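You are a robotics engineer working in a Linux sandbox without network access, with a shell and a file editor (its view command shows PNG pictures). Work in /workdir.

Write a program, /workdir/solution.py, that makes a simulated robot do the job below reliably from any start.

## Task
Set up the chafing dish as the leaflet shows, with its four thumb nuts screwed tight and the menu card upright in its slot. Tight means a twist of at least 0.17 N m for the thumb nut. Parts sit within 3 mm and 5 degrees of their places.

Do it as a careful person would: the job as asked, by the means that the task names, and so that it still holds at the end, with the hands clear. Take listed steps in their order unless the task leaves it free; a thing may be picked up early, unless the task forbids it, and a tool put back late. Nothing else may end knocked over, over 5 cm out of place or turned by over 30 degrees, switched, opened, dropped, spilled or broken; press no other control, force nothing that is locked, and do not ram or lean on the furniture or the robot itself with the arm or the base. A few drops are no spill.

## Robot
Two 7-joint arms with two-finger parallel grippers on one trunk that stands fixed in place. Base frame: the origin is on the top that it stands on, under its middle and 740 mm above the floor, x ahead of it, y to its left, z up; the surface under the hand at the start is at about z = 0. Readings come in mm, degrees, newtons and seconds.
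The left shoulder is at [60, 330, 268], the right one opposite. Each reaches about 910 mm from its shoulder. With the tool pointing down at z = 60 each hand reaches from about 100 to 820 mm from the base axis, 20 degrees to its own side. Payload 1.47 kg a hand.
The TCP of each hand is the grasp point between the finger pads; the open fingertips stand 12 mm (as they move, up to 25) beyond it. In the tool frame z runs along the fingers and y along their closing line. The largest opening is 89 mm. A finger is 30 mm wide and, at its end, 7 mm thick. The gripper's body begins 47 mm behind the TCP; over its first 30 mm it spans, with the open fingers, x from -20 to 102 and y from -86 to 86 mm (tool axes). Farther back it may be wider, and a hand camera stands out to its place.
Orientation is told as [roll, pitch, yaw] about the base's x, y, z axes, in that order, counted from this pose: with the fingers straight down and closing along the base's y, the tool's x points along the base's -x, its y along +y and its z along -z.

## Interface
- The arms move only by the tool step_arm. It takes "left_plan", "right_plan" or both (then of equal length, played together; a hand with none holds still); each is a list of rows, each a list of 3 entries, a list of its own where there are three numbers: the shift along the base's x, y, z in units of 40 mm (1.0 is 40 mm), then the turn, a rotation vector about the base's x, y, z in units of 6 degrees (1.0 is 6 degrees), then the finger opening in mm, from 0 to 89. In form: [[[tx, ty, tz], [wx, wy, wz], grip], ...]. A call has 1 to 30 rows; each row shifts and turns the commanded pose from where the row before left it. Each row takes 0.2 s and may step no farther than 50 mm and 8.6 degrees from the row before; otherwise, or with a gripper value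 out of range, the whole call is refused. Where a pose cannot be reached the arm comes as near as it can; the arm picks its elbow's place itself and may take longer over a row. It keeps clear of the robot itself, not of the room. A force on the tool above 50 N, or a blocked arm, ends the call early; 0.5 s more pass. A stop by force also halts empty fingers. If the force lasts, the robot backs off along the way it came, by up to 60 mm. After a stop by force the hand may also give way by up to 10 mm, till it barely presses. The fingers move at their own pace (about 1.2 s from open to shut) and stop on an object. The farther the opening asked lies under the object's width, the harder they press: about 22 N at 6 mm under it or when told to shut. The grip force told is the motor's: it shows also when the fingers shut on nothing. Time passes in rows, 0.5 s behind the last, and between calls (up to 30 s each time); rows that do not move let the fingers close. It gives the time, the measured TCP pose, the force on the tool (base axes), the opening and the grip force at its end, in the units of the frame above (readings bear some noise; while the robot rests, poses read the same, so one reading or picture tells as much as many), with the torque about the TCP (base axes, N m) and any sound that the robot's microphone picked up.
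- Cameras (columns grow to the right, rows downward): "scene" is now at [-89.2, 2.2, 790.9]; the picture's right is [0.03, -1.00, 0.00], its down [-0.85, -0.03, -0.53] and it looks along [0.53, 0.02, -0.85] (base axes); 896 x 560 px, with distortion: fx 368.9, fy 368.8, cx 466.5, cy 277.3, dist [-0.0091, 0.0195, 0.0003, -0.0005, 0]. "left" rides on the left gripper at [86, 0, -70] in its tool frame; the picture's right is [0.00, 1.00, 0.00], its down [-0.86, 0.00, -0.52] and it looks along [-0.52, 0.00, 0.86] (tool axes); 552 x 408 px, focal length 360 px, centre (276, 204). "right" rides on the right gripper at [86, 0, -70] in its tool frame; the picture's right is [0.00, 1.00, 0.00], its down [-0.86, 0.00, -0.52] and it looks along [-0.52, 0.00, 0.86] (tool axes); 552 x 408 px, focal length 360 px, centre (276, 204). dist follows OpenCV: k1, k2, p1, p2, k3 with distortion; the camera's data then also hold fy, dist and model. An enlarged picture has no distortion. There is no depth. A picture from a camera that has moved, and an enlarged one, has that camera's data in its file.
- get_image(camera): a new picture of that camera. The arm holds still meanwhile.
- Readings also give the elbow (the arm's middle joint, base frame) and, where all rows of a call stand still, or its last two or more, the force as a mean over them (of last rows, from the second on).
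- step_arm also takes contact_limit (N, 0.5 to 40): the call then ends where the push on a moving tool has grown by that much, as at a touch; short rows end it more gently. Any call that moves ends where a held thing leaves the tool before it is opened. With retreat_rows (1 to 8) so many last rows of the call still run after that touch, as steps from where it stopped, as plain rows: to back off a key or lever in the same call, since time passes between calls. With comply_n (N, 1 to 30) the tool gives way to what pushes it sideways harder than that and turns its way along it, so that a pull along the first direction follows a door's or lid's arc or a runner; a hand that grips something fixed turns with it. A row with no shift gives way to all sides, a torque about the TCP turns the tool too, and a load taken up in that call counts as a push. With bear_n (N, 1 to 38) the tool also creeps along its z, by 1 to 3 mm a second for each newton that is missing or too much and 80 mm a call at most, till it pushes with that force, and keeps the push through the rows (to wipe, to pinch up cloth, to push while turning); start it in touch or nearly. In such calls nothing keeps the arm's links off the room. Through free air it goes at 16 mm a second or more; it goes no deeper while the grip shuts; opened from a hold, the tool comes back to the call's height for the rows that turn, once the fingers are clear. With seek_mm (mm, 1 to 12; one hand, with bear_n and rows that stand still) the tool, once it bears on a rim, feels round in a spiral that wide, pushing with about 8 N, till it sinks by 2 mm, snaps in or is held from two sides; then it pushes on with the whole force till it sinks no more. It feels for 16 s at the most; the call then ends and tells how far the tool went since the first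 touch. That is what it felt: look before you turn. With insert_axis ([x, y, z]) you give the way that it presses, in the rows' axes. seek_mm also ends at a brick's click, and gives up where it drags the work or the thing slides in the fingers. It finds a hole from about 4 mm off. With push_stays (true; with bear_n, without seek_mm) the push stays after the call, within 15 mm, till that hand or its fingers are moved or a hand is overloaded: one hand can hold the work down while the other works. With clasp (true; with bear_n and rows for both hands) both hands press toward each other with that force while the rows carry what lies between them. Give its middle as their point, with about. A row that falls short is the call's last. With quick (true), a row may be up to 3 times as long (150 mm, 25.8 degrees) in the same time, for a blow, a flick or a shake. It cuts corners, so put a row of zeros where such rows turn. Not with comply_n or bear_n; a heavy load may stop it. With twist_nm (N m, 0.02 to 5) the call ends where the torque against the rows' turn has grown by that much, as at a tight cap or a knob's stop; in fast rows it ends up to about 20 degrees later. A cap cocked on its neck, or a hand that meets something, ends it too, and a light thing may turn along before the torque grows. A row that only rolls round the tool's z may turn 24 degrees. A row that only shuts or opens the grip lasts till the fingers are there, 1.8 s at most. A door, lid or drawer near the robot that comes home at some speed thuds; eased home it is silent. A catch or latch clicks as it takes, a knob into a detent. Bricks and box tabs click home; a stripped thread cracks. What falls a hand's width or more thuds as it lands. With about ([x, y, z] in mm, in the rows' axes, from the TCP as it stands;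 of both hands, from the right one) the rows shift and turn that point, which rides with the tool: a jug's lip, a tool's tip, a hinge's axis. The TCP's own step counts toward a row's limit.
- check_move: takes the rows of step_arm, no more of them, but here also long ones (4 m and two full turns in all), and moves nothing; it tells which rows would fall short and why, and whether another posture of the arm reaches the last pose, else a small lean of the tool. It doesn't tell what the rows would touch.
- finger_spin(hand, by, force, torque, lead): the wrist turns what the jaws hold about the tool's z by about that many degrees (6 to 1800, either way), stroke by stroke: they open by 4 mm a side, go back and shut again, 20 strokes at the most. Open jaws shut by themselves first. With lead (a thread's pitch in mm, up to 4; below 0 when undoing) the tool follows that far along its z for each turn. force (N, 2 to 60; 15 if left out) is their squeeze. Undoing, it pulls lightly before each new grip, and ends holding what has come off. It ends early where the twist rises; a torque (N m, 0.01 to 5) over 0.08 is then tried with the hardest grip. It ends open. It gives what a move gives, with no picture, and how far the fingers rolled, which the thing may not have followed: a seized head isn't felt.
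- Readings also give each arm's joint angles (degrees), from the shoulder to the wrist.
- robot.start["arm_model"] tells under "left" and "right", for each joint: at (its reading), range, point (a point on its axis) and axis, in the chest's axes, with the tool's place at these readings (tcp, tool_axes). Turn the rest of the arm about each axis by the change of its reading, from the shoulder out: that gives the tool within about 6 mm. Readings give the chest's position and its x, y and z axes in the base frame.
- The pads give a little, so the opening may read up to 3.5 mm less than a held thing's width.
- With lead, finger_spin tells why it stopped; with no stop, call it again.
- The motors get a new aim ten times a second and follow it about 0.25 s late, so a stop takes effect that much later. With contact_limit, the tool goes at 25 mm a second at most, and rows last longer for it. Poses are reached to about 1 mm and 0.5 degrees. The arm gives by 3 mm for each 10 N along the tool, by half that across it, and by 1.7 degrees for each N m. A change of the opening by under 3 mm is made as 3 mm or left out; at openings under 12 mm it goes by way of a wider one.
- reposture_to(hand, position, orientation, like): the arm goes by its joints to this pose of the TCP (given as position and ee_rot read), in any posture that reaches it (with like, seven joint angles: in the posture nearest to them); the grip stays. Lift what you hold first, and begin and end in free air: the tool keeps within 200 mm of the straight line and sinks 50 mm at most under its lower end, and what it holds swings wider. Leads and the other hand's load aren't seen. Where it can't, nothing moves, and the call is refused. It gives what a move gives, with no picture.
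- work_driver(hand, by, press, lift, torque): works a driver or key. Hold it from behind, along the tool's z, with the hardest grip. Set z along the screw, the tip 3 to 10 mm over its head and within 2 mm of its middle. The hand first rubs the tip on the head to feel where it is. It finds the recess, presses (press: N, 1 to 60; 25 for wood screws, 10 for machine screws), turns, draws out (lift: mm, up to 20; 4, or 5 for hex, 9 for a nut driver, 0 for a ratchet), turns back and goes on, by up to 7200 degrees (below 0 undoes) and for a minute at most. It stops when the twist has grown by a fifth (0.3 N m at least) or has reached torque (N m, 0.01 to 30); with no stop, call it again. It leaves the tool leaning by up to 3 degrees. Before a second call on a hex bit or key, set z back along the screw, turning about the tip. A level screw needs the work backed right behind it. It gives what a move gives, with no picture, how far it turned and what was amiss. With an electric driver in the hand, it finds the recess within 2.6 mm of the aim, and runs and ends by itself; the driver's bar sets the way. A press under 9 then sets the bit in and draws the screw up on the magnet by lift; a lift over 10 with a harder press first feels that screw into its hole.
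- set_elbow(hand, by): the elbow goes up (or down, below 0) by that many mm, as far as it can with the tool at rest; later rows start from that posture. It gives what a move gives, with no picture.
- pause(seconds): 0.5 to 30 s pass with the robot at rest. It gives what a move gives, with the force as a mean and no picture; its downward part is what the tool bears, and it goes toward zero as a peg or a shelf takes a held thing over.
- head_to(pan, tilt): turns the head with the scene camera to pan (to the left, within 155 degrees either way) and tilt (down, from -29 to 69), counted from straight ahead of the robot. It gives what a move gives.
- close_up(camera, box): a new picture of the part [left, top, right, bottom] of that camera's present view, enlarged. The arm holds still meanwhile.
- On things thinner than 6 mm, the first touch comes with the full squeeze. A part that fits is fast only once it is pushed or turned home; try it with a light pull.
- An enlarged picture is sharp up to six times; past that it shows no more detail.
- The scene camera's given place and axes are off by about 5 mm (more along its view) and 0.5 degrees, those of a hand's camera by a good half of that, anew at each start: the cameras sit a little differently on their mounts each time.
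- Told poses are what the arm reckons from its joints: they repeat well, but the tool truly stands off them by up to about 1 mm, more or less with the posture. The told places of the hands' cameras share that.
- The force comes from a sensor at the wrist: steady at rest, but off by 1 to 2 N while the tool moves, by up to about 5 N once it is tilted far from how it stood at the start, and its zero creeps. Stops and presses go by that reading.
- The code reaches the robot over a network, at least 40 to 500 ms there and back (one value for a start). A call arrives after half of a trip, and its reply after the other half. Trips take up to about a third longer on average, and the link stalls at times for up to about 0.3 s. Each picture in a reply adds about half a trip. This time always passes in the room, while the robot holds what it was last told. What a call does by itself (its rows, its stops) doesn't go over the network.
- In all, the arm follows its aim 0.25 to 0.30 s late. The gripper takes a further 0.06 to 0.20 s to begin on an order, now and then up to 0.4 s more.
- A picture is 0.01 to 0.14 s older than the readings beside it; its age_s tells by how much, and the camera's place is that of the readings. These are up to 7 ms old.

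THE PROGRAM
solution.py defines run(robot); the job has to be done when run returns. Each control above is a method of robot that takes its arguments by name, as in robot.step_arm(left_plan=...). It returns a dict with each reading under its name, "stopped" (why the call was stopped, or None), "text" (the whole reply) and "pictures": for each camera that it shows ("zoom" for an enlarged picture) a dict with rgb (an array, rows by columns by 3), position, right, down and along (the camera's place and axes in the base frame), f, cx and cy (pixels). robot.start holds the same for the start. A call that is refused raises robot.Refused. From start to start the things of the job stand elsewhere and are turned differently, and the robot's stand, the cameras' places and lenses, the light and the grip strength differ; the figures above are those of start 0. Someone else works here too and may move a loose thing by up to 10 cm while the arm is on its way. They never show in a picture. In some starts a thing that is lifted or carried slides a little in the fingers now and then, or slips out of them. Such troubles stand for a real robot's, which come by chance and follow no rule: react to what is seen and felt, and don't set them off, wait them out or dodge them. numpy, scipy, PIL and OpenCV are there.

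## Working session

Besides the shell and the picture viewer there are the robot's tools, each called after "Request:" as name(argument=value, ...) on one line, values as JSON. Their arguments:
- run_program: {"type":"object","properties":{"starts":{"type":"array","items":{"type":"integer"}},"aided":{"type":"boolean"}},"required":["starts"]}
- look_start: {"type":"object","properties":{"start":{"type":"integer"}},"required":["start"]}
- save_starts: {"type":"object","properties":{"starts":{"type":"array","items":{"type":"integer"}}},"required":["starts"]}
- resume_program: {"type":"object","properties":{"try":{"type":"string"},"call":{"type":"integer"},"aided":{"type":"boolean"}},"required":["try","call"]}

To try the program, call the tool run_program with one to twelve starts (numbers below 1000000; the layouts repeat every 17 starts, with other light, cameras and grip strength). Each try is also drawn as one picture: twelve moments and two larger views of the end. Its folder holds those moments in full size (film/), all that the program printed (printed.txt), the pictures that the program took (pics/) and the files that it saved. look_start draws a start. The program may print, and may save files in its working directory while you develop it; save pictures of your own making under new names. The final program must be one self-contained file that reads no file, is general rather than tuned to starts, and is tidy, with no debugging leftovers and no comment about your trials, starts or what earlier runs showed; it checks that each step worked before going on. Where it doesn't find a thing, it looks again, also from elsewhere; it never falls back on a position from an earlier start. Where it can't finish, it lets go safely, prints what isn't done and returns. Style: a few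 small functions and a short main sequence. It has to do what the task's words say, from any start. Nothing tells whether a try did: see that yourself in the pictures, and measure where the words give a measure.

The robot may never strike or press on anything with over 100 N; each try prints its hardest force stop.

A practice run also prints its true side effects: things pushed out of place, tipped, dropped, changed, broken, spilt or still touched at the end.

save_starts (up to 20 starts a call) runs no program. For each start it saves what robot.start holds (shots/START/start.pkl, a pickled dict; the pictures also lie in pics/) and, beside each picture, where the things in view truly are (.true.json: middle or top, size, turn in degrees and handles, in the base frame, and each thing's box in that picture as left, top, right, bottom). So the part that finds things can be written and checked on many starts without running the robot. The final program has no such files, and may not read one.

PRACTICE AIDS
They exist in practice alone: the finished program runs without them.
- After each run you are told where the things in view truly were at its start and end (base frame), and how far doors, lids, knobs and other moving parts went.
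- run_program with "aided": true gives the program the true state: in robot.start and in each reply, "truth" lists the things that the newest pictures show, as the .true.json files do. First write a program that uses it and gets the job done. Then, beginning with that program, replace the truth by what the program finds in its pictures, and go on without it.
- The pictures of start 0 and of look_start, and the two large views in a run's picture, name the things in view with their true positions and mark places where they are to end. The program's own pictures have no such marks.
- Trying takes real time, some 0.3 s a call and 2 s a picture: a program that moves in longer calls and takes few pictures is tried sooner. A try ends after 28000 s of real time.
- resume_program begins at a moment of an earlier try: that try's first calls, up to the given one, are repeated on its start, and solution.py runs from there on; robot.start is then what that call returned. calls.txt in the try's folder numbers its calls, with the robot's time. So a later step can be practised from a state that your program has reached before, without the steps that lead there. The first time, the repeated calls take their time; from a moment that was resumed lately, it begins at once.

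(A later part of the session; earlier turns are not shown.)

```bash
cd /workdir && cat src/f_finding.py; cat dev.py
```

```text
# ---------------------------------------------------------------- finding things

WORK_AREA = (30, 1050, -600, 680)
SURE = {CAN: 0.5, NUT: 0.35, RACK: 0.5, LEG: 0.45, CARD: 0.45, EASEL: 0.72, TIPPED_EASEL: 0.87}


def missing(part):
    """Notes that the part has to be looked for, and gives the trouble to raise."""
    part.lost = True
    return Trouble(f"the {part.kind.name} is not where it should be")


def is_sure(kind, found, share=1.0):
    return found.quality > max(0.35, share * SURE.get(kind, 0.6)) and found.count >= 12


def around(point, reach):
    return point[0] - reach, point[0] + reach, point[1] - reach, point[1] + reach


def within(area, point):
    return area[0] < point[0] < area[1] and area[2] < point[1] < area[3]


def area_corners(area, z=0):
    return np.array(list(product(area[:2], area[2:], [z])), float)


def covers(part, point):
    corners, local = apply(inv(part.pose), part.corners), apply(inv(part.pose), point)
    return ((corners.min(0) < local) & (local < corners.max(0)))[:2].all()


def levelled(T, z=0):
    return pose(*T[:2, 3], z, heading(T[:3, 0]))


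def move_all(parts, move):
    for part in parts:
        part.pose = move @ part.pose


def detect(cell, group, picture, area, count=1, but=()):
    """Poses on the table, clear of known things, at which the picture shows such a group of parts; the surest first."""
    kind, solids, found = group[0].kind, cell.solids(but), []
    known = [part for part in cell.parts if part not in but]
    printed = [part.corners for part in known if part.kind in EASELS]
    fits = [(fit([part.moved(T) for part in group], [picture], ROUGH, solids=solids, reach=10), T)
            for T in search(group, picture, area, 6 * count + 10, printed)]
    for result, T in sorted(fits, key=lambda pair: -pair[0].quality):
        new = group[0].moved(levelled(result.move @ T))
        shown = is_sure(kind, result) and result.count > kind.size / 6 and picture.tint(new) > kind.tint
        if shown and not any(covers(part, new.pose[:3, 3]) or covers(new, part.pose[:3, 3]) for part in known + found):
            found.append(new)
    return [part.pose for part in found]


def refit(cell, parts, pictures, spread=ON_TABLE, axes=None, reach=6):
    """Fits the parts as one body, and takes their new poses if the pictures bear them out."""
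    solids = cell.solids(but=parts)
    best = fit(parts, pictures, spread, axes, solids, 2.5)
    best = best_fit(best, parts, [EYE], 0.75, pictures, spread, axes, solids, reach)
    ring = [pose(*point) for point in circle(reach / 2.5, 0)[::6] if reach > 6]
    best = best_fit(best, parts, ring, 0.75, pictures, spread, axes, solids, 4)
    if not is_sure(parts[0].kind, best, 0.75):
        return None
    move_all(parts, best.move)
    return best


def lacking(cell, kinds=KIT):
    """Those of the kinds of which not all parts are known."""
    return [kind for kind in kinds if len(cell.of(kind)) < KIT.get(kind, 0)]


def survey(cell, picture, look, area):
    """Adds the parts of the kit that are not yet known; a nut only once a closer look bears it out."""
    for kind in lacking(cell):
        contents = IN_RACK * (kind is RACK)
        for T in detect(cell, [Part(kind, EYE)] + contents, picture, area, KIT[kind]):
            new = Part(kind, T)
            if kind in lacking(cell) and (kind is not NUT or refit(cell, [new], [look(new.corners)], reach=4)):
                cell.parts += [new] + [Part(part.kind, T @ part.pose, new) for part in contents]


def overview(cell):
    cell.park()
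    return cell.look(area_corners((120, 950, -520, 560)))


def complete(cell, kinds):
    """Sees that all parts of these kinds are known, looking from the head and then, if need be, from the hands."""
    if lacking(cell, kinds):
        survey(cell, overview(cell), cell.look, WORK_AREA)
    for arm in cell.arms:
        for y, x in product((100, 300, 500), (300, 500, 700)):
            point = np.array([x, -arm.side * y, 0])
            if lacking(cell, kinds) and (joints := arm.viewpoint(point, 450)) is not None:
                arm.travel(joints)
                survey(cell, arm.look(), arm.look, around(point, 200))
        arm.park()
    for kind in lacking(cell, kinds):
        raise Trouble(f"a {kind.name} can't be found")


def hand_views(cell, point, span):
    """Pictures of the point from up to three sides, by the cameras of the free hands."""
    pictures, sides = [], [0, 120, 240]
    free = [arm for arm in cell.arms if not arm.load]
    for arm in sorted(free, key=lambda arm: norm(arm.tool[:2, 3] - point[:2])):
        for first in sides * (len(pictures) < 2):
            joints = arm.viewpoint(point, span, range(first, first + 90, 30))
            if joints is not None:
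                arm.travel(joints)
                pictures.append(arm.look())
        arm.park()
    return pictures


def overlook(arm, part):
    """A picture of the whole part from above, or else from where the hand is."""
    joints = arm.viewpoint(part.middle, 190 + part.kind.size / 2)
    if joints is not None:
        arm.travel(joints)
    return arm.look()


def relocate(cell, root, pictures):
    """Looks for a part, and all that is on it, that may have been moved along the table; tells whether it was found."""
    group = cell.group(root)
    upright = [part.moved(inv(root.pose)) for part in group]
    looks = FRAME if any(part.kind is FRAME for part in group) else root.kind
    for picture in pictures:
        for T in detect(cell, upright, picture, around(root.pose[:3, 3], 130), but=group):
            move_all(group, nearest_like(looks, T, root.pose) @ inv(root.pose))
            root.lost = False
            return True
    return False


def could_lie(cell, part, known):
    """Whether the part would rest on something at its pose, and not be inside one of the known things."""
    room = Room(FURNITURE[:1] + cell.solids(but=[known]))
    return (room.clearance(np.array([frame[:3, 3] for frame, _ in part.solids] + [part.middle])) > 0
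            and room.clearance(points_in(part.solids)) < 8
            and all(norm(other.middle - part.middle) > 10 for other in cell.of(part.kind) if other is not known))


def make_out(cell, part, point):
    """How a part that the head sees near the point lies, and how surely; None if it is not there."""
    kind, solids, found = part.kind, cell.solids(but=[part]), []
    head = cell.look(point + oblong(1.6 * kind.span + 60, 1.6 * kind.span + 60, 0))
    pictures = hand_views(cell, point, 210 + 0.6 * kind.span)
    for T in search_anyhow(kind, [head] + pictures, point) if pictures else ():
        result = fit([Part(kind, T)], pictures, ANY_WAY, solids=solids, reach=4 + kind.span / 40)
        seen = Part(kind, result.move @ T)
        if is_sure(kind, result, 0.95) and could_lie(cell, seen, part) and pictures[0].tint(seen) > kind.tint:
            found.append((result.quality + 0.08 * (lean(seen.pose) < 6), seen.pose))
    return max(found, key=itemgetter(0), default=None)


def changed_places(cell, part, picture):
    """The points, nearest to the part's last place first, at which the head sees something new of about its size."""
    changed = differences(cell.before, picture) & (picture.channels[YELLOW] > part.kind.tint)
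    patches = cv2.morphologyEx(changed.astype("u1"), cv2.MORPH_CLOSE, np.ones((13, 13)))
    points, eye = [], picture.pose[:3, 3]
    for left, top, width, height, area in cv2.connectedComponentsWithStats(patches)[2][1:]:
        line = picture.sightline(np.array([left + width / 2, top + height / 2]), np.arange(10, 180, 5))
        shown = ~blocked(line, eye, picture.fingers + cell.solids(but=[part]))
        large = area > 30 and np.hypot(width, height) > 0.25 * part.kind.span * picture.scale(line[0])
        if large and shown.any() and within(WORK_AREA, line[shown][0]):
            points.append(line[shown][0])
    return sorted(points, key=lambda point: norm(point[:2] - part.middle[:2]))


def at_rest(kind, T):
    """A seen pose made exact: level if it stands on the table, with its x down if it is slim and has toppled."""
    if lean(T) < 4 and abs(T[2, 3]) < 4:
        return levelled(T)
    if lean(T) > 30 and kind.topples > 90:
        toppled = pose(*T[:3, 3], heading(T[:3, 2]), lean(T))
        return nearest_like(kind, T, toppled) if kind.period and lean(T) < 70 else toppled
    return T


def find(cell, part, picture):
    """Finds a part that has fallen or been moved, with the help of the head's picture; tells whether it was found."""
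    found = []
    if part.kind.holds:
        flat = detect(cell, [Part(part.kind, EYE)], picture, WORK_AREA, but=[part]) if part.kind.size > 100 else []
        points = [Part(part.kind, T).middle for T in flat[:1]] + changed_places(cell, part, picture)[:4]
        for point in points + [part.middle] if part.lost and not part.base else [part.middle] + points:
            found += filter(None, [make_out(cell, part, point)])
            if any(quality > 0.6 for quality, _ in found):
                break
    if found:
        carried = [other for other in cell.parts if other is part or other.base is part]
        move_all(carried, at_rest(part.kind, max(found, key=itemgetter(0))[1]) @ inv(part.pose))
        part.base, part.lost = None, False
        return True
    point = np.r_[part.pose[:2, 3], 0]
    return not part.base and (relocate(cell, part, [cell.look(area_corners(around(point, 130 + part.kind.size / 3)))])
                              or relocate(cell, part, hand_views(cell, point, 380)))


def looks_moved(cell, part, picture, changed):
    """Whether the picture has changed where the part was in plain view, and a closer look doesn't show it there."""
    pixels = picture.edges([part], cell.solids(but=[part]))[1]
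    plain = len(pixels) > (0.7 * len(picture.edges([part])[1]) if part.base else 12)
    pixels = pixels[picture.inside(pixels)].astype(int)
    if not plain or len(pixels) < 12 or changed[pixels[:, 1], pixels[:, 0]].mean() < 0.25:
        return False
    if part.base:
        return not is_sure(part.kind, fit([part], [cell.look(part.corners)], NEAR, solids=cell.solids(but=[part])), 0.75)
    return not refit(cell, cell.group(part), [cell.look(part.corners)], reach=12)


def review(cell):
    """Sees from the head whether things still are where they were, and finds those that aren't."""
    picture, mishap = overview(cell), any(part.lost for part in cell.parts)
    changed = differences(cell.before, picture)
    for part in sorted(cell.parts, key=lambda part: (bool(part.kind.holds), not part.lost, bool(part.base), -part.kind.size)):
        if part.lost or (mishap or part.root is not cell.tray) and looks_moved(cell, part, picture, changed):
            if not find(cell, part, picture) and part.lost:
                if part.kind is not NUT:
                    raise Trouble(f"the {part.kind.name} can't be found")
                cell.parts.remove(part)
    cell.before = picture


def calibrate(arm):
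    """Finds how the hand's camera truly sits, from views of the tray from all sides; tells whether that went well."""
    cell, tray, pictures = arm.cell, arm.cell.tray, []
    cell.park(but=arm)
    for first, x, span in ((0, 0, 330), (90, 90, 200), (180, 0, 330), (270, -90, 200)):
        joints = arm.viewpoint(apply(tray.pose, [x, -11, 12]), span, range(first, first + 90, 30))
        if joints is not None:
            arm.travel(joints)
            pictures.append(arm.look())
            if not refit(cell, [tray], pictures[-1:], ROUGH, reach=15):
                return False
            tray.pose = levelled(tray.pose)
    found = fit([tray], pictures, [5, 5, 0.1, 0.02, 0.02, 2], None, cell.solids([tray]), 8, [3, 3, 3, 0.4, 0.4, 0.4])
    if found.quality > 0.65:
        arm.mount, tray.pose = found.mount, levelled(found.move @ tray.pose)
    return arm.mount is not EYE


def calibrate_head(cell):
    """Finds how the head's camera truly sits, from the tray as the hands have seen it; tells whether that went well."""
    picture, tray = overview(cell), cell.tray
    for T in detect(cell, [Part(TRAY, EYE)], picture, around(tray.middle, 80), but=cell.parts)[:1]:
        seen, true = apply(inv(picture.pose), [T[:3, 3], tray.pose[:3, 3]])
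        picture.pose = picture.pose @ from_twist(np.r_[0, 0, 0, np.degrees(np.cross(seen, true) / (seen @ true))])
        found = fit([tray], [picture], FIXED, reach=6, mount_spread=[5, 5, 7, 0.5, 0.5, 0.5])
        if found.quality > 0.6:
            cell.mount, cell.before = found.mount, picture
    return cell.mount is not EYE


def note_easel(cell, picture):
    """Notes the leaflet's easel, if it is on the table, as a thing to keep clear of."""
    cell.parts += [Part(kind, T) for kind in EASELS for T in detect(cell, [Part(kind, EYE)], picture, WORK_AREA)][:1]


def get_ready(cell):
    """Finds all the parts and calibrates the cameras on the tray."""
    for arm in cell.arms:
        arm.slide(shifted(arm.tool, z=430 - arm.tool[2, 3]), pace=35)
    cell.call("head_to", pan=0, tilt=52)
    cell.head = cell.call("get_image", camera="scene")["pictures"]["scene"]
    note_easel(cell, overview(cell))
    complete(cell, [TRAY])
    for _ in range(4):
        if all(arm.mount is not EYE or calibrate(arm) for arm in cell.arms) and calibrate_head(cell):
            break
        find(cell, cell.tray, overview(cell))
    else:
        raise Trouble("the cameras can't be calibrated on the burner tray")
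    cell.parts = cell.of(TRAY)
    note_easel(cell, cell.before)
    complete(cell, [kind for kind in KIT if kind is not NUT])
    cell.spots = [part.moved(EYE) for part in cell.parts if part.kind.holds and not part.base]


"""dev harness: logging proxy, overlays, state pickles"""
import sys,time,pickle,os,traceback,importlib
import numpy as np, cv2
import prog as P
np.set_printoptions(precision=2,suppress=True,linewidth=200)
LOG=None; N=[0]; TRUTH={}
def log(*a):
    global LOG
    if LOG is None: LOG=open('log.txt','w')
    print(*a,file=LOG,flush=True)
def fmt(T):
    e=P.Rotation.from_matrix(T[:3,:3]).as_euler('xyz',degrees=True)
    return '(%.1f %.1f %.1f|%.1f %.1f %.1f)'%(*T[:3,3],*e)
class Proxy:
    def __init__(s,robot): s.r=robot; s.start=robot.start; s.Refused=robot.Refused; s.t0=time.time(); s.keep(robot.start)
    def keep(s,r):
        for t in r.get('truth') or []:
            if isinstance(t,dict): TRUTH.setdefault('last',[]).append(t)
    def __getattr__(s,name):
        def f(**k):
            N[0]+=1; d={}
            for a,v in k.items():
                if a.endswith('_plan'):
                    v2=np.array([r[0]+r[1] for r in v]).sum(0)*[40,40,40,6,6,6]; d[a[0]]=f'{len(v)}x{v2.round(1)} g{v[-1][2]:.0f}'
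                elif a in('like','orientation','position','box'): d[a[:3]]=np.round(v).astype(int).tolist()
                else: d[a]=v
            head=f'#{N[0]} {name} '+' '.join(f'{a}={v}' for a,v in d.items())
            try: r=getattr(s.r,name)(**k)
            except s.r.Refused as e: log(head,'REFUSED',e); raise
            h=k.get('hand') or ('left' if 'left_plan' in k else 'right' if 'right_plan' in k else None)
            TRUTH['last']=[]; s.keep(r)
            if h:
                extra=[l for l in r['text'].split('\n') if not any(l.startswith(p) for p in('time','left_','right_','chest','head pan','truth'))]
                if 'leant' in r['text']: log('== LEANT',r['text'].split('leant')[1].split('\n')[0])
                log(head,f"\n     t{r.get('time')}/{time.time()-s.t0:.0f}",r.get(h+'_position'),r.get(h+'_ee_rot'),'F',r.get(h+'_force'),'M',r.get(h+'_wrist_torque'),'gap',r.get(h+'_finger_gap'),r.get(h+'_finger_force'),*extra)
            else: log(head)
            return r
        return f
def draw(im,pic,parts,col,solids=()):
    for u,v in pic.edges(parts,solids)[1]:
        if abs(u)<5000 and abs(v)<5000: cv2.circle(im,(int((u-.5)*16),int((v-.5)*16)),14,col,-1,cv2.LINE_AA,4)
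_init=P.Picture.__init__
def init(s,data,*a,**k):
    _init(s,data,*a,**k); s.im=data['rgb'][:,:,::-1].copy(); s.n=N[0]; s.args=({k:v for k,v in data.items()},a); s.truth=TRUTH.get('last') or []
P.Picture.__init__=init
_refit=P.refit; SAVE=[True]
_fit=P.fit; LAST=[None]
def fit(*a,**k):
    LAST[0]=_fit(*a,**k); LAST.append(LAST[0]); return LAST[0]
P.fit=fit
def near(part,truth):
    c=P.apply(P.inv(part.pose),part.corners); c=P.apply(part.pose,(c.min(0)+c.max(0))/2)
    t=[a for a in truth if a.get('name','').endswith(part.kind.name)]
    if not t: return ''
    a=min(t,key=lambda a:P.norm(c-a['centre'])); per=part.kind.period or 1
    return f"err{(c-a['centre']).round(1)} yaw{(P.heading(part.pose[:3,0])-a['yaw']+per/2)%per-per/2:.1f} tilt{a['tilt']}"
def refit(cell,parts,pictures,*a,**k):
    before=[p.moved(P.EYE) for p in parts]; t=time.time()
    if SAVE[0]:
        os.makedirs('o',exist_ok=True)
        if SAVE[0]=='all': pickle.dump(dict(parts=pack(before),others=pack([p for p in cell.parts if p not in parts]),pics=[p.args for p in pictures],a=a,k=k),open(f'o/{N[0]:04d}_{parts[0].kind.name.split()[-1]}.pkl','wb'))
    del LAST[1:]; r=_refit(cell,parts,pictures,*a,**k); f=max(LAST[1:],key=P.QUALITY)
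    after=[p.moved(f.move) for p in before]
    log('   fit',parts[0].kind.name,len(parts),'OK' if r else 'FAIL',f'q{f.quality:.2f} n{f.count}',fmt(after[0].pose),'d',after[0].pose[:3,3]-before[0].pose[:3,3],P.turn_between(P.EYE,f.move),near(after[0],pictures[-1].truth),f'{time.time()-t:.1f}s',*(['mount',fmt(f.mount)] if 'mount_spread' in k else []))
    if SAVE[0]:
        for pic in pictures:
            draw(pic.im,pic,after,(0,0,255) if r else (255,0,255),cell.solids(but=parts)); cv2.imwrite(f'o/{pic.n:04d}.jpg',pic.im)
    return r
P.refit=refit
KINDS={k.name:k for k in vars(P).values() if isinstance(k,P.Kind)}
KINDS.update(junk=P.NUT,leaflet=P.EASELS[0],tipped=P.EASELS[1])
def pack(parts): return [dict(vars(p),kind='tipped' if p.kind is P.EASELS[1] else p.kind.name,base=parts.index(p.base) if p.base in parts else None) for p in parts]
def unpack(ps):
    out=[P.Part(KINDS[p['kind']],p['pose']) for p in ps]
    for q,p in zip(out,ps):
        vars(q).update({k:v for k,v in p.items() if k not in('kind','base','seated')})
        if p.get('base') is not None: q.base=out[p['base']]
    return out
def save(cell,name):
    os.makedirs('s',exist_ok=True)
    d=dict(parts=pack(cell.parts),mount=cell.mount,head=cell.head,state={k:v for k,v in cell.state.items() if k not in('pictures','truth')},n=N[0],
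      arms=[(a.mount,a.opening,cell.parts.index(a.load) if a.load else None,a.carried,a.width) for a in cell.arms],extra={k:v for k,v in vars(cell).items() if k not in('robot','state','parts','arms','mount','head')})
    pickle.dump(d,open(f's/{name}.pkl','wb')); log('== SAVED',name,'at call',N[0])
class Fake:
    Refused=Exception
def load(robot,path):
    d=pickle.load(open(path if path[0]=='/' else '/workdir/runs/'+path,'rb'))
    if robot is None: robot=Fake(); robot.start=d['state']
    cell=P.Cell.__new__(P.Cell); cell.robot=robot; cell.state={**d['state'],**robot.start}; cell.parts=unpack(d['parts']); cell.mount,cell.head=d['mount'],d['head']
    vars(cell).update(d.get('extra',{}))
    cell.arms=[P.Arm(cell,n) for n in P.SIDES]; N[0]=d['n']
    for a,(m,o,l,c,*w) in zip(cell.arms,d['arms']): a.width=(w or [0])[0]; a.mount,a.opening,a.load,a.carried=m,o,None if l is None else cell.parts[l],c
    return cell
def guard(fn):
    def run(robot):
        try: fn(Proxy(robot))
        except Exception as e:
            log(traceback.format_exc()); print('EXC',repr(e))
    return run
def resume(robot):
    """loads the saved state whose time is that of robot.start"""
    import glob
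    k=os.getcwd().split('_start')[-1].split('_')[0]
    best=None
    for f in sorted(glob.glob(f'/workdir/runs/*_start{k}/s/*.pkl'),reverse=True):
        st=pickle.load(open(f,'rb'))['state']
        e=sum(abs(np.array(st[h+'_joint angles'])-robot.start[h+'_joint angles']).sum() for h in P.SIDES)+abs(st['time']-robot.start['time'])*.2
        if best is None or e<best[0]: best=e,f
    log('resume',best); return load(robot,best[1])

_plan=P.plan_move
def plan_move(cell,parts,goal,*a,**k):
    t=time.time(); plan=_plan(cell,parts,goal,*a,**k)
    if plan: log('== PLAN',plan.part.kind.name,plan.arm.name,round(plan.cost),fmt(plan.hold.grasp@P.DOWN),plan.joints.round(),round(time.time()-t,1))
    else: log('== NO PLAN',parts[0].kind.name,fmt(goal),round(time.time()-t,1))
    return plan
P.plan_move=plan_move
_detect=P.detect
def detect(cell,group,picture,area,*a,**k):
    t=time.time(); r=_detect(cell,group,picture,area,*a,**k)
    log('   detect',group[0].kind.name,np.round(area),[fmt(T) for T in r[:4]],f'{time.time()-t:.1f}s')
    if SAVE[0]:
        os.makedirs('o',exist_ok=True)
        for T in r: draw(picture.im,picture,[p.moved(T) for p in group],(0,255,0))
        cv2.imwrite(f'o/{picture.n:04d}.jpg',picture.im)
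        if SAVE[0]=='all': pickle.dump(dict(parts=pack(group),others=pack(cell.parts),pics=[picture.args],a=(area,*a),k=k),open(f'o/{picture.n:04d}_detect.pkl','wb'))
    return r
P.detect=detect

def _print(*a): log('== PRINT',*a)
SKIP=[]; DROP={}; RNG=[None]
def short(kind): return kind.name.split()[-1]
def job(cell,until=None):
    RNG[0]=np.random.default_rng(int(abs(sum(cell.state['left_joint angles']))*1000+time.time())%99999); skipped=[]; last=None
    while True:
        seat=next((s for s in P.open_seats(cell) if short(s.kind) not in SKIP and not any(k is s.kind and P.distance(T,s.pose)<9 for k,T in skipped)),None)
        if not seat or seat.kind is until: break
        if seat.kind is not last: P.clear_hands(cell); save(cell,short(seat.kind)); last=seat.kind
        try: P.fill(cell,seat); log('== DONE',seat.kind.name,'call',N[0],'t',cell.state['time'])
        except P.Trouble as e:
            log('== FAILED',e); print('FAILED',e); save(cell,'failed')
            if not DROP or short(seat.kind) not in('can','nut','lid','card'): break
            P.clear_hands(cell); skipped.append((seat.kind,seat.pose))
            bad=[p for p in cell.of(seat.kind) if p.lost] or P.loose_parts(cell,seat.kind)[:1]
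            for p in bad:
                p.lost=False; p.kind=P.Kind('junk',p.kind.size,0,p.kind.edges,p.kind.solids,p.kind.hulls); KINDS['junk']=p.kind
    P.clear_hands(cell)
def full(until=None):
    @guard
    def run(robot):
        P.print=_print; SAVE[0]='all'; cell=P.Cell(robot); P.get_ready(cell); save(cell,"ready"); P.persist(cell,P.set_tray); job(cell,until)
    return run
def resumed(until=None):
    @guard
    def run(robot):
        P.print=_print; SAVE[0]='all'; job(resume(robot),until)
    return run

_carry=P.carry; DROPPED=[]
def carry(arm,goal,rise):
    """lets go of the load somewhere on its way, to practise recovery"""
    part=arm.load
    if part not in DROPPED and P.distance(part.pose,goal)>120:
        DROPPED.append(part)
        if RNG[0].random()<DROP.get(short(part.kind),0):
            path=[arm.joints]+arm.route(P.way_over(arm,goal,rise)[1])
            dense=np.vstack([np.linspace(a,b,int(abs(a-b)[:6].max()/1.5)+2) for a,b in zip(path,path[1:])]); i=RNG[0].integers(len(dense))
            if i>2: arm.travel(dense[i])
            d=(P.link_frames(arm.side,dense[min(i+5,len(dense)-1)])[7]-arm.tool)[:3,3]/4/40
            arm.cell.call('step_arm',**{arm.name+'_plan':[[d.tolist(),[0,0,0],min(89,arm.width+14)]]*4})
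            arm.cell.call('step_arm',**{arm.name+'_plan':[[[0,0,0],[0,0,0],0]]}); part.pose=arm.tool@arm.carried
            log('== INJECT',part.kind.name,fmt(part.pose)); raise P.Trouble('injected drop')
    return _carry(arm,goal,rise)
P.carry=carry
def truths(kind,pics):
    return sorted({(tuple(a['centre']),a['yaw'],a['tilt']) for p in pics for a in p.truth if a.get('name','').endswith(kind.name)})
_any=P.search_anyhow; PICS=[None]
def search_anyhow(kind,pictures,point,*a):
    PICS[0]=pictures; return _any(kind,pictures,point,*a)
P.search_anyhow=search_anyhow
_make=P.make_out
def make_out(cell,part,point):
    t=time.time(); r=_make(cell,part,point); pics=PICS[0]; seen=r and P.Part(part.kind,r[1])
    log('== MAKE',part.kind.name,point.round(),len(pics)-1,*([f'q{r[0]:.2f}',seen.middle.round(1),f'lean{P.lean(r[1]):.0f}'] if r else ['NONE']),'truth',min(truths(part.kind,pics),key=lambda a:P.norm(a[0]-(seen.middle if r else point)),default=None),f'{time.time()-t:.0f}s')
    pickle.dump(dict(parts=pack([part]),others=pack([p for p in cell.parts if p is not part]),pics=[p.args for p in pics],a=(point,),truth=truths(part.kind,pics)),open(f'o/{pics[0].n:04d}_make.pkl','wb'))
    for pic in pics:
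        if r: draw(pic.im,pic,[seen],(0,0,255),cell.solids(but=[part]))
        cv2.imwrite(f'o/{pic.n:04d}.jpg',pic.im)
    return r
P.make_out=make_out
_places=P.changed_places
def changed_places(cell,part,picture):
    r=_places(cell,part,picture); log('== PLACES',part.kind.name,'lost' if part.lost else 'doubted',part.middle.round(),[p.round().astype(int).tolist() for p in r],'truth',[t for t in truths(part.kind,[picture]) if not any(P.norm(p.middle-t[0])<9 for p in cell.of(part.kind) if p is not part)])
    im=picture.im.copy(); im[P.differences(cell.before,picture),2]=255; os.makedirs('o',exist_ok=True); cv2.imwrite(f'o/{picture.n:04d}.jpg',im)
    pickle.dump(dict(parts=pack([part]),others=pack([p for p in cell.parts if p is not part]),pics=[cell.before.args,picture.args]),open(f'o/{picture.n:04d}_diff.pkl','wb'))
    return r
P.changed_places=changed_places

_check=P.check_load
def check_load(arm,more=()):
    before=arm.load.moved(P.EYE); pics=[]; look=arm.look; head=arm.cell.look
    def spy(*a): pics.append(look(*a)); return pics[-1]
    def spy2(*a): pics.append(head(*a)); return pics[-1]
    arm.look=spy; arm.cell.look=spy2; ok=False
    try: _check(arm,more); ok=True
    finally:
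        del arm.look, arm.cell.look
        if pics:
            pics+=more
            part=arm.load; solids=arm.cell.solids(but=[part]); fs=[_fit([part],[pic],np.full(6,.01),solids=solids,reach=1) for pic in pics]
            log('   load',part.kind.name,'OK' if ok else 'FAIL',*[f'q{f.quality:.2f} n{f.count}' for f in fs],fmt(part.pose),'d',(part.pose[:3,3]-before.pose[:3,3]).round(1),P.turn_between(before.pose,part.pose).round(1),near(part,pics[0].truth+pics[-1].truth),f'vs{P.lean(part.pose):.0f}')
            for pic in pics: draw(pic.im,pic,[part],(0,0,255) if ok else (255,0,255),solids); cv2.imwrite(f'o/{pic.n:04d}.jpg',pic.im)
            pickle.dump(dict(parts=pack([before]),others=pack([p for p in arm.cell.parts if p is not part]),pics=[pic.args for pic in pics],a=([1.5,.3,5,2,6,2],),k=dict(axes=P.finger_axes(arm),reach=8),truth=truths(part.kind,pics)),open(f'o/{pics[0].n:04d}_load.pkl','wb'))
P.check_load=check_load

def nospin():
    """nuts are only set on their studs"""
    P.spin_tight=lambda arm,seat:None; _inspect=P.inspect
    P.inspect=lambda arm,seat,part:_inspect(arm,P.Seat(P.NUT,seat.base,seat.local@P.pose(z=7),4,2) if part.kind is P.NUT else seat,part)
def start(): return int(os.getcwd().split('_start')[-1].split('_')[0])
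```

```bash
cd /workdir && cat sub.py build.sh ac2.py fake.py ev.sh; cp -r src src_ctx11
```

```text
def sub(f,a,b):
    f=f if '.' in f else __import__('glob').glob(f'/workdir/src/{f}_*.py')[0]
    s=open(f).read(); assert s.count(a)==1,(f,a,s.count(a)); open(f,'w').write(s.replace(a,b))
def between(f,a,b,new):
    """replace from the start of a up to the start of b"""
    f=f if '.' in f else __import__('glob').glob(f'/workdir/src/{f}_*.py')[0]
    s=open(f).read(); assert s.count(a)==1,(f,a,s.count(a)); i=s.index(a); j=s.index(b,i+1) if b else len(s); open(f,'w').write(s[:i]+new+s[j:])
cd /workdir; cat src/[a-z]_*.py > prog.py
"""inspections of seated parts: measured offset from the place on the tray, against the true one"""
from nt import *
import re
NOM={'frame':[(0,0)],'pan':[(0,0)],'dish':[(-53,0),(53,0)],'lid':[(-53,0),(53,0)]}
def cases(pattern):
    for run in sorted(glob.glob('runs/'+pattern)):
        n=0; tray=None; out=[]
        for l in open(run+'/log.txt'):
            if l[0]=='#': n=int(l.split()[0][1:])
            m=re.match(r'\s+fit (.*?) (\d+) OK q(\S+) n\d+ \((.*?)\|\S+ \S+ (\S+)\).* err\[(.*?)\] yaw(\S+)',l)
            if not m: continue
            k=dev.KINDS[m[1]]; T=pose(*map(float,m[4].split()),float(m[5])); mid=Part(k,T).middle-np.array(m[6].split(),float)
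            if k is TRAY: tray=pose(*mid.round(),round(float(m[5])-float(m[7])))@pose(0,11,-17)
            elif dev.short(k) in NOM and T[2,3]>70:
                f=f'{run}/o/{n:04d}_{dev.short(k)}.pkl'; d=pickle.load(open(f,'rb'))
                if len(d['pics'])>1: out.append((f,mid.round()))
        for f,mid in out: yield f,apply(inv(tray),mid)[:2]
if __name__=='__main__':
    E={}; last=None
    for f,true in cases(sys.argv[1]):
        parts,others,pics,d=get(f); tray=[p for p in others if p.kind is TRAY][0]; k=dev.short(parts[0].kind); solids=[s for p in others for s in p.solids]
        nom=min(NOM[k],key=lambda a:norm(true-a)); row=[]
        for ps in (pics,pics[:1],pics[1:]):
            r=dev._fit(parts,ps,d['a'][0],solids=solids,reach=3); row.append(apply(inv(tray.pose),parts[0].moved(r.move).middle)[:2]-true)
        r=dev._fit(parts,pics[:1],d['a'][0],solids=solids,reach=3); q=parts[0].moved(r.move)
        t=dev._fit([tray],pics[:1],NEAR,solids=[s for p in others+[q] if p is not tray for s in p.solids],reach=3)
        row.append(apply(inv(t.move@tray.pose),q.middle)[:2]-true); E.setdefault(k,[]).append(row)
        if len(sys.argv)>2: print(f[5:-4],(true-nom).round(1),*[a.round(1) for a in row],f'{t.quality:.2f} {t.count}')
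    for k,v in E.items(): print(k,len(v),'both/hand/head/hand+tray mean',np.mean(v,0).round(1).tolist(),'rms',np.sqrt(np.mean(np.square(v),(0,2))).round(2))
"""offline: a kinematic stand-in for the robot, with vision stubbed out"""
import dev,lay,sys,time
import prog as P
from prog import *
class Fake:
    Refused=KeyError
    def __init__(s,cell,verbose=False): s.cell=cell; s.v=verbose; s.worst={}; s.n=0; s.path=[]; s.notes=[]
    def put(s,arm,q,gap=None):
        T=link_frames(arm.side,q)[TOOL]
        r={f'{arm.name}_position':T[:3,3],f'{arm.name}_ee_rot':Rotation.from_matrix((T@DOWN)[:3,:3]).as_euler('xyz',degrees=True),f'{arm.name}_joint angles':q,'stopped':None,'time':0}
        if gap is not None: r[f'{arm.name}_finger_gap']=gap
        s.path.append(T[:3,3]); return r
    def watch(s,arm,q,what):
        c=arm.room().clearance(*placed_balls(arm.side,q,ARM_BALLS))
        if c<s.worst.get('arm',(99,))[0]: s.worst['arm']=(round(c),what)
    def reposture_to(s,hand,position,orientation,like):
        arm=s.cell.arms[hand=='right']; s.n+=1
        for q in np.linspace(arm.joints,like,8): s.watch(arm,q,'travel')
        if s.v: print('   rep',hand,np.round(like),np.round(position),np.round(orientation),arm.load and f'lean{lean(link_frames(arm.side,like)[7]@arm.carried):.0f} {(link_frames(arm.side,like)[7]@arm.carried)[:3,3].round()}')
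        return s.put(arm,np.array(like))
    def finger_spin(s,hand,**k): return {'stopped':'torque asked'}
    def step_arm(s,left_plan=None,right_plan=None,about=None,**k):
        arm=s.cell.arms[right_plan is not None]; rows=left_plan or right_plan; q=arm.joints.copy(); T=arm.tool; s.n+=1; stop=None
        for t,w,g in rows:
            T=shifted(from_twist(np.r_[0,0,0,6*np.array(w)])@shifted(T,*-T[:3,3]),*(T[:3,3]+40*np.array(t)))
            for _ in range(20):
                F=link_frames(arm.side,q); miss=np.r_[T[:3,3]-F[7,:3,3],200*np.radians(turn_between(F[7],T))]
                if abs(miss).max()<.02: break
                ax=np.array([F[i,:3,1] if i%2 else arm.side*F[i,:3,2] for i in range(7)])
                J=np.vstack([np.cross(ax,F[7,:3,3]-F[:7,:3,3]).T,200*ax.T]); d=np.degrees(J.T@np.linalg.solve(J@J.T+np.eye(6),miss))
                q=np.clip(q+d*min(1,5/abs(d).max()),*LIMITS)
            if abs(miss).max()>2 and not stop: stop=1; s.notes.append(f'short{abs(miss).max():.0f}@{sys._getframe(4).f_code.co_name}/{sys._getframe(5).f_code.co_name}')
            s.watch(arm,q,'slide')
        if s.v: print('   step',arm.name,np.round(q),np.round(T[:3,3]),g)
        return s.put(arm,q,g if g else s.width)
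def stub(cell,verbose=False):
    R=cell.robot=Fake(cell,verbose)
    class Pic: fingers=[]
    P.Arm.look=P.Cell.look=lambda *a:Pic()
    P.refit=lambda *a,**k:Fit(EYE,1,99,EYE); P.is_upended=P.aligned=P.sight=P.check_load=lambda *a,**k:None
    P.review=lambda cell:[setattr(p,'lost',False) for p in cell.parts]; P.complete=lambda *a:None
    if not hasattr(P,'_approach'): P._approach=P.approach
    def approach(plan): R.width=plan.hold.width; P._approach(plan)
    def lower(arm,level,limit=6): arm.slide(shifted(arm.tool,z=max(level,0)-arm.load.pose[2,3]),pace=10); return 0
    P.approach=approach; P.lower=lower
    if not hasattr(P,'_centre'): P._centre=P.centre
    def centre(cell,seat,part):
        part.pose=shifted(part.pose,1.2,1.2); P._centre(cell,seat,part)
        if part.nudges!=1: R.notes.append(f'nudges{part.nudges}')
    P.centre=centre
    if not hasattr(P,'_ease'): P._ease=P.ease
    def ease(cell,part,shifts,cost):
        c=cost(); r=P._ease(cell,part,shifts,cost)
        if c>37: R.notes.append(f'cost {c:.0f}>{cost():.0f}')
        return r
    P.ease=ease
    if not hasattr(P,'_view'): P._view=P.Arm.viewpoint
    def viewpoint(arm,point,span,*a):
        r=P._view(arm,point,span,*a)
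        if r is None and not a: R.notes.append('noview')
        if r is not None and a: R.notes.append(f'side{a[0][0]}')
        return r
    P.Arm.viewpoint=viewpoint
    return R
def whole(i,verbose=None,plans=False):
    cell=lay.load(i); out=[]
    for x,y,_ in np.vstack([circle(r,0,*cell.of(NUT)[0].pose[:2,3]) for r in (50,70,90,120)]):
        if len(cell.of(NUT))<4 and Room(cell.solids()).clearance(np.array([[x,y,10.]]))>38: cell.parts.append(Part(NUT,pose(x,y)))
    R=stub(cell); P.print=lambda *a:R.notes.append(str(a[0])[14:]); dev.log=lambda *a:R.notes.append(' '.join(map(str,a[1:5]))) if a[0]=='== PLAN' and plans else None
    P.carry=dev._carry; dev.RNG[0]=np.random.default_rng(0)
    def stage(name,f):
        R.worst={}; R.path=[]; R.n=0; R.notes=[]; R.v=name==verbose; t=time.process_time()
        try: f(); P.clear_hands(cell)
        except Trouble as e: R.notes.append(f'FAILED {e}')
        w=R.worst.get('arm',(99,''))
        if w[0]<15 or R.notes or name=='frame': out.append(f"   {name} {w} calls{R.n} {time.process_time()-t:.0f}s {sorted(set(R.notes))[-6:]}")
        return not any('FAILED' in n for n in R.notes)
    stage('tray',lambda:P.set_tray(cell)); n=0
    while (seat:=next(P.open_seats(cell),None)) and n<17 and stage(dev.short(seat.kind),lambda:P.fill(cell,seat)): n+=1
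    return '\n'.join([f'{i}: {n}']+out)
if __name__=='__main__':
    from multiprocessing import Pool
    a=sys.argv[1:]
    if a and not a[-1].isdigit(): print(whole(int(a[0]),a[1],True))
    else:
        for l in Pool(2,maxtasksperchild=1).imap(whole,map(int,a or [0,1,3,4,5,6,7,8,9,10,11,12,13,16])): print(l,flush=True)
# ev.sh GLOB [pattern]: the events of runs
for d in /workdir/runs/$1; do echo "-- $(basename $d)"; awk '/^#/{n=substr($1,2)} /^==/{sub(/^== /,""); print n, $0} /^Traceback/{t=1} t{print}' $d/log.txt | grep -Ev "${X:-SAVED}" | grep -E "${2:-.}" | sed -e 's/Trying again: //' -e 's/  */ /g' -e 's/\.0\b//g' -e 's/, / /g'| cut -c1-${W:-200}; done
```

```bash
cd /workdir && ls runs | tail -30; du -sh runs; df -h . | tail -1; grep -h REFUSED runs/03*/log.txt | cut -c1-420 | head
```

```text
028_start101
028_start86
028_start89
028_start95
029_start104
029_start116
029_start117
029_start89
030_start0
030_start104
030_start116
030_start95
031_start0
031_start103
031_start104
031_start108
032_start121
032_start124
032_start125
032_start130
033_start15
034_start136
034_start139
034_start143
034_start144
034_start145
034_start148
034_start149
034_start150
035_start144
9.6G	runs
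/dev/vda        252G   12G   71G  14% /
#536 reposture_to hand=right pos=[261, 255, 139] ori=[0, 0, -124] lik=[71, 33, 0, 86, 0, 61, 15] REFUSED it found no way there; nothing moved
#623 reposture_to hand=right pos=[268, 252, 139] ori=[0, 0, -148] lik=[70, 33, 0, 86, 0, 61, 38] REFUSED it found no way there; nothing moved
```

```bash
cd /workdir && export OMP_NUM_THREADS=1 && cat nt.py && time python ac2.py '034_start1[34]*' v 2>&1 | cut -c1-130 | tail -62
```

```text
import dev,glob,pickle,sys,cv2
import prog as P
from prog import *
def get(f):
    d=pickle.load(open(f,'rb')); return dev.unpack(d['parts']),dev.unpack(d['others']),[Picture(a,*b) for a,b in d['pics']],d
def model(r1=10.4,z1=17.5,r2=11.9,z2=12.7,rh=12.3,top=20):
    NUT.edges=[outline(circle(r1,z1),16,0),outline(circle(r2,z2),16,0),outline(circle(4.4,0),12,0)]
    NUT.hulls=[(np.r_[circle(rh,0),circle(rh,z2),circle(r1,z1),circle(3,top)],32,1,YELLOW)]
if __name__=='__main__':
    model(); ims=[]
    fs=sorted(glob.glob('runs/028_start86/o/*_nut.pkl'))[4:9]+sorted(glob.glob('runs/031_start108/o/*_nut.pkl'))[4:7]
    for f in fs:
        parts,others,pics,d=get(f); r=dev._fit(parts,pics[:1],ON_TABLE,reach=6); n=parts[0].moved(r.move); im=pics[0].im
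        dev.draw(im,pics[0],[n],(0,0,255)); cv2.putText(im,f'{f[-12:-8]} {r.quality:.2f}',(5,20),0,.7,(0,255,255),2); ims.append(cv2.resize(im,(420,310)))
    cv2.imwrite('v/a.png',np.vstack([np.hstack(ims[:4]),np.hstack(ims[4:8])]))
import json,os
def pic(run,n):
    calls=[l.split() for l in open(f'runs/{run}/calls.txt')]; pc=[int(c[0]) for c in calls if c[-1] in('close_up','get_image')]
    fs=sorted((f for f in glob.glob(f'runs/{run}/pics/*.png') if '/000_' not in f),key=lambda f:int(os.path.basename(f).split('_')[0])); f=fs[pc.index(n)]
    j=json.load(open(f[:-3]+'json')); j['rgb']=cv2.imread(f)[:,:,::-1]; return Picture(j)
034_start136/o/0294_frame [-1.6 -0.3] [ 1.5 -0.4] [-0.1 -0.3] [ 1.1 -0.8] [ 0.  -0.3] 0.94 139
034_start136/o/0491_pan [-0.2 -0.4] [1.3 0. ] [-0.1  0.2] [ 1.1 -0.2] [0.7 0.1] 0.96 73
034_start136/o/0527_dish [ 0.4 -0.5] [-0.3 -0.2] [-0.7  0.2] [-0.5 -0.3] [0.5 0.1] 0.95 61
034_start136/o/0602_dish [-0.   0.4] [-0.  -0.3] [-0.4 -0.2] [ 0.1 -0.5] [-0.2 -0.3] 0.83 51
034_start136/o/0631_lid [-1.  -0.4] [ 0.6 -0.2] [ 1.  -0.3] [ 0.4 -0.2] [ 1.1 -0.4] 0.96 64
034_start136/o/0667_lid [-0.   0.4] [ 0.5 -0.6] [ 0.5 -0.5] [ 0.3 -1. ] [ 0.5 -0.5] 0.00 0
034_start139/o/0350_frame [-1.3 -0.4] [1.4 1.1] [0.6 0.6] [2.8 1.2] [0.7 0.7] 0.80 130
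034_start139/o/0554_pan [0.1 1. ] [ 1.3 -1.8] [ 0.5 -1.8] [ 1.5 -1.7] [-0.4 -0.1] 0.96 74
034_start139/o/0589_dish [0.  0.4] [ 0.6 -1.4] [ 0.5 -1.3] [ 0.7 -1.4] [ 0.6 -0.1] 0.95 58
034_start139/o/0681_dish [0.1 1.7] [ 1.2 -2.1] [ 0.3 -2.3] [ 2.3 -1.8] [-0.4 -0.6] 0.96 64
034_start139/o/0713_lid [-1.4  0.3] [ 0.9 -1.1] [ 1.1 -1. ] [ 0.4 -1.5] [1.4 0.5] 0.95 60
034_start139/o/0747_lid [0.1 1.7] [ 0.3 -2.1] [ 0.4 -2.1] [-0.2 -2.3] [ 0.4 -2.1] 0.00 0
034_start143/o/0291_frame [-1.2  0.3] [1.3 0.3] [0.9 0.3] [ 1.1 -0. ] [0.9 0.3] 0.87 144
034_start143/o/0523_pan [-1.9 -0.4] [ 2.2 -1.1] [ 1.2 -1. ] [ 1.8 -1.6] [-0.3  0.2] 0.96 74
034_start143/o/0552_dish [-1.3 -0.9] [ 1.1 -1.8] [ 0.9 -0.9] [ 1.2 -1.9] [0.  0.1] 0.95 56
034_start143/o/0581_dish [-1.9  0.8] [ 1.3 -2.1] [ 1.4 -2. ] [ 1.3 -2.1] [ 1.4 -2. ] 0.00 0
034_start143/o/0610_lid [-2.7 -2.2] [1.7 0. ] [ 2.1 -0.1] [ 1.3 -0.2] [ 2.1 -0.1] 0.00 0
034_start143/o/0642_lid [-1.9 -0.6] [ 0.3 -2. ] [-0.4 -1.7] [ 0.8 -2. ] [-0.2 -0.3] 0.75 45
034_start143/o/0656_lid [-1.9  0.8] [ 1.  -1.5] [ 0.6 -1.2] [ 0.7 -3.2] [ 0.6 -1.2] 0.00 0
034_start144/o/0311_frame [-1.8 -0.9] [ 1.9 -0.1] [ 0.5 -0.2] [ 1.5 -0.4] [ 0.3 -0.1] 0.92 143
034_start144/o/0494_pan [-0.9  1.2] [ 1.6 -0.5] [ 1.5 -0.3] [ 1.5 -0.6] [ 0.5 -0.2] 0.96 73
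034_start144/o/0529_dish [-1.3  0.4] [ 0.2 -0.4] [ 0.3 -0.1] [-0.3 -0.7] [0.7 0.1] 0.94 61
034_start144/o/0559_dish [-2.   0.7] [ 1.1 -0.4] [ 1.3 -0.4] [ 0.7 -0.6] [ 1.3 -0.4] 0.00 0
034_start144/o/0588_lid [-1.3  0.4] [ 0.6 -0.4] [ 0.7 -0.4] [-0. -1.] [ 0.9 -0.1] 0.96 64
034_start144/o/0618_lid [-1.2  1.3] [ 1.4 -1.2] [ 1.4 -1.1] [ 1.1 -1.5] [ 1.4 -1.1] 0.00 0
034_start145/o/0293_frame [-1.4  0.2] [1.1 0.3] [ 0.4 -0.5] [1.8 0.7] [-0.4 -0.5] 0.87 135
034_start145/o/0479_pan [-1.4  0.2] [ 1.7 -0.8] [ 1.5 -0.8] [ 2.3 -0.3] [0.5 0.2] 0.84 74
034_start145/o/0515_dish [-1.  -0.5] [ 1.7 -0.2] [ 1.5 -0.4] [1.9 0. ] [-0.1  0.3] 0.84 64
034_start145/o/0546_dish [-0.3  1.2] [ 1.7 -2. ] [ 1.3 -2.2] [ 1.8 -0.4] [ 1.3 -2.2] 0.00 0
034_start145/o/0575_lid [-0.8 -1.9] [0.3 0.9] [0.4 1.3] [0.3 0.4] [0.4 1.3] 0.00 0
034_start145/o/0589_lid [-1.  -0.5] [0.6 0.1] [0.6 0.1] [0.7 0.1] [0.6 0.1] 0.00 0
034_start145/o/0618_lid [-0.2 -0.2] [1.2 0.4] [0.6 0.1] [1.9 0.9] [-0.3  1.3] 0.84 64
034_start148/o/0316_frame [-1.2 -0.8] [ 1.4 -0.4] [-0.3  0.1] [ 0.8 -0.9] [-0.4  0.1] 0.93 138
034_start148/o/0517_pan [-0.4 -0.2] [ 1.1 -0.5] [ 0.3 -0.6] [ 0.8 -0.7] [ 0.1 -0.6] 0.85 72
034_start148/o/0545_dish [-0.4 -0.4] [ 0.  -0.4] [-0.2 -0.1] [-0.2 -0.6] [ 0.9 -0.2] 0.95 61
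034_start148/o/0583_dish [-0.6 -1.4] [ 1.3 -0.1] [1.2 0.9] [ 0.6 -0.8] [1.2 0.7] 0.94 49
034_start148/o/0619_lid [-1.3 -1. ] [ 1.  -0.3] [1.  0.7] [ 0.4 -0.8] [1.  0.7] 0.00 0
034_start148/o/0652_lid [-1.5 -2. ] [0.4 0.5] [0.5 0.8] [0.  0.1] [0.5 0.8] 0.00 0
034_start148/o/0666_lid [-0.1 -2.2] [0.8 0.7] [1.1 1.4] [0.4 0.3] [1.1 1.4] 0.00 0
034_start149/o/0295_frame [ 1.  -1.8] [-0.4  1.1] [-0.2  1.2] [-0.4  0.1] [-0.5  1.2] 0.96 143
034_start149/o/0485_pan [ 1.  -1.8] [0.1 0.7] [-0.2  1.2] [0.4 0.2] [-0.2  1.3] 0.96 73
034_start149/o/0522_dish [ 0.3 -1.4] [-0.8 -0.3] [-1.   0.2] [-0.3 -1.2] [-0.2  0.4] 0.93 64
034_start149/o/0559_dish [-0.1 -3.5] [-0.4  0.9] [-0.3  1.4] [-0.3 -0.2] [0.  1.3] 0.96 64
034_start149/o/0573_dish [ 0.7 -1.4] [-1.2  1.6] [-0.9  1.6] [-1.1  0.2] [-0.9  1.6] 0.00 0
034_start149/o/0604_lid [ 1.3 -1.3] [ 1.  -0.9] [ 0.8 -0.2] [ 1.1 -1.2] [0.6 0. ] 0.89 72
034_start149/o/0619_lid [-0.8 -0.5] [-0.5  0.6] [-0.5  0.7] [ 0.2 -0.2] [-0.5  0.7] 0.00 0
034_start149/o/0649_lid [ 0.7 -1.4] [-0.5  0. ] [-0.7  0.9] [-0.4 -0.5] [-1.3  0.9] 0.83 48
frame 7 both/hand/head/hand+tray mean [[1.2, 0.3], [0.3, 0.2], [1.2, -0.0], [0.1, 0.2]] rms [1.07 0.53 1.2  0.55]
pan 7 both/hand/head/hand+tray mean [[1.3, -0.6], [0.7, -0.4], [1.3, -0.7], [0.1, 0.1]] rms [1.23 0.95 1.24 0.51]
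dish 15 both/hand/head/hand+tray mean [[0.5, -0.6], [0.3, -0.4], [0.5, -0.8], [0.4, -0.1]] rms [1.12 1.07 1.09 0.9 ]
lid 18 both/hand/head/hand+tray mean [[0.6, -0.4], [0.6, -0.1], [0.5, -0.8], [0.6, 0.1]] rms [0.92 0.95 1.05 0.95]
real	0m6.082s
user	0m5.733s
sys	0m0.166s
```

```bash
cd /workdir && f=$(grep -l REFUSED runs/03*/log.txt); echo $f; grep -E '^#(53[0-9]|54[0-3]|62[0-9]) reposture' $f | cut -c1-150; grep -c REFUSED runs/02[3-9]*/log.txt | grep -v ':0'
```

```text
runs/031_start104/log.txt runs/034_start148/log.txt
runs/031_start104/log.txt:#531 reposture_to hand=right pos=[531, -154, 316] ori=[0, 16, -150] lik=[19, -8, 0, 116, 4, 56, -12] 
runs/031_start104/log.txt:#534 reposture_to hand=right pos=[442, -523, 370] ori=[0, 2, 163] lik=[26, -16, -45, 105, -11, 85, 0] 
runs/031_start104/log.txt:#536 reposture_to hand=right pos=[261, 255, 139] ori=[0, 0, -124] lik=[71, 33, 0, 86, 0, 61, 15] REFUSED it found no way the
runs/031_start104/log.txt:#538 reposture_to hand=right pos=[261, 255, 139] ori=[0, 0, -139] lik=[71, 33, 0, 86, 0, 61, 30] 
runs/031_start104/log.txt:#622 reposture_to hand=left pos=[592, -20, 145] ori=[0, 0, -135] lik=[33, 37, 0, 79, 0, 64, 78] 
runs/034_start148/log.txt:#530 reposture_to hand=right pos=[527, -121, 282] ori=[0, 0, -126] lik=[24, 6, 0, 101, 0, 73, -29] 
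runs/034_start148/log.txt:#543 reposture_to hand=right pos=[570, -147, 276] ori=[0, 16, -150] lik=[19, 1, 0, 113, 4, 50, -14] 
runs/034_start148/log.txt:#620 reposture_to hand=right pos=[539, -356, 377] ori=[7, 11, 126] lik=[26, 1, -23, 93, -13, 87, 58] 
runs/034_start148/log.txt:#621 reposture_to hand=right pos=[442, -523, 370] ori=[0, 2, 163] lik=[26, -16, -45, 105, -11, 85, 0] 
runs/034_start148/log.txt:#623 reposture_to hand=right pos=[268, 252, 139] ori=[0, 0, -148] lik=[70, 33, 0, 86, 0, 61, 38] REFUSED it found no way the
runs/034_start148/log.txt:#625 reposture_to hand=right pos=[268, 252, 139] ori=[0, 0, -163] lik=[70, 33, 0, 86, 0, 61, 53] 
runs/024_start6/log.txt:10
runs/025_start40/log.txt:1
```

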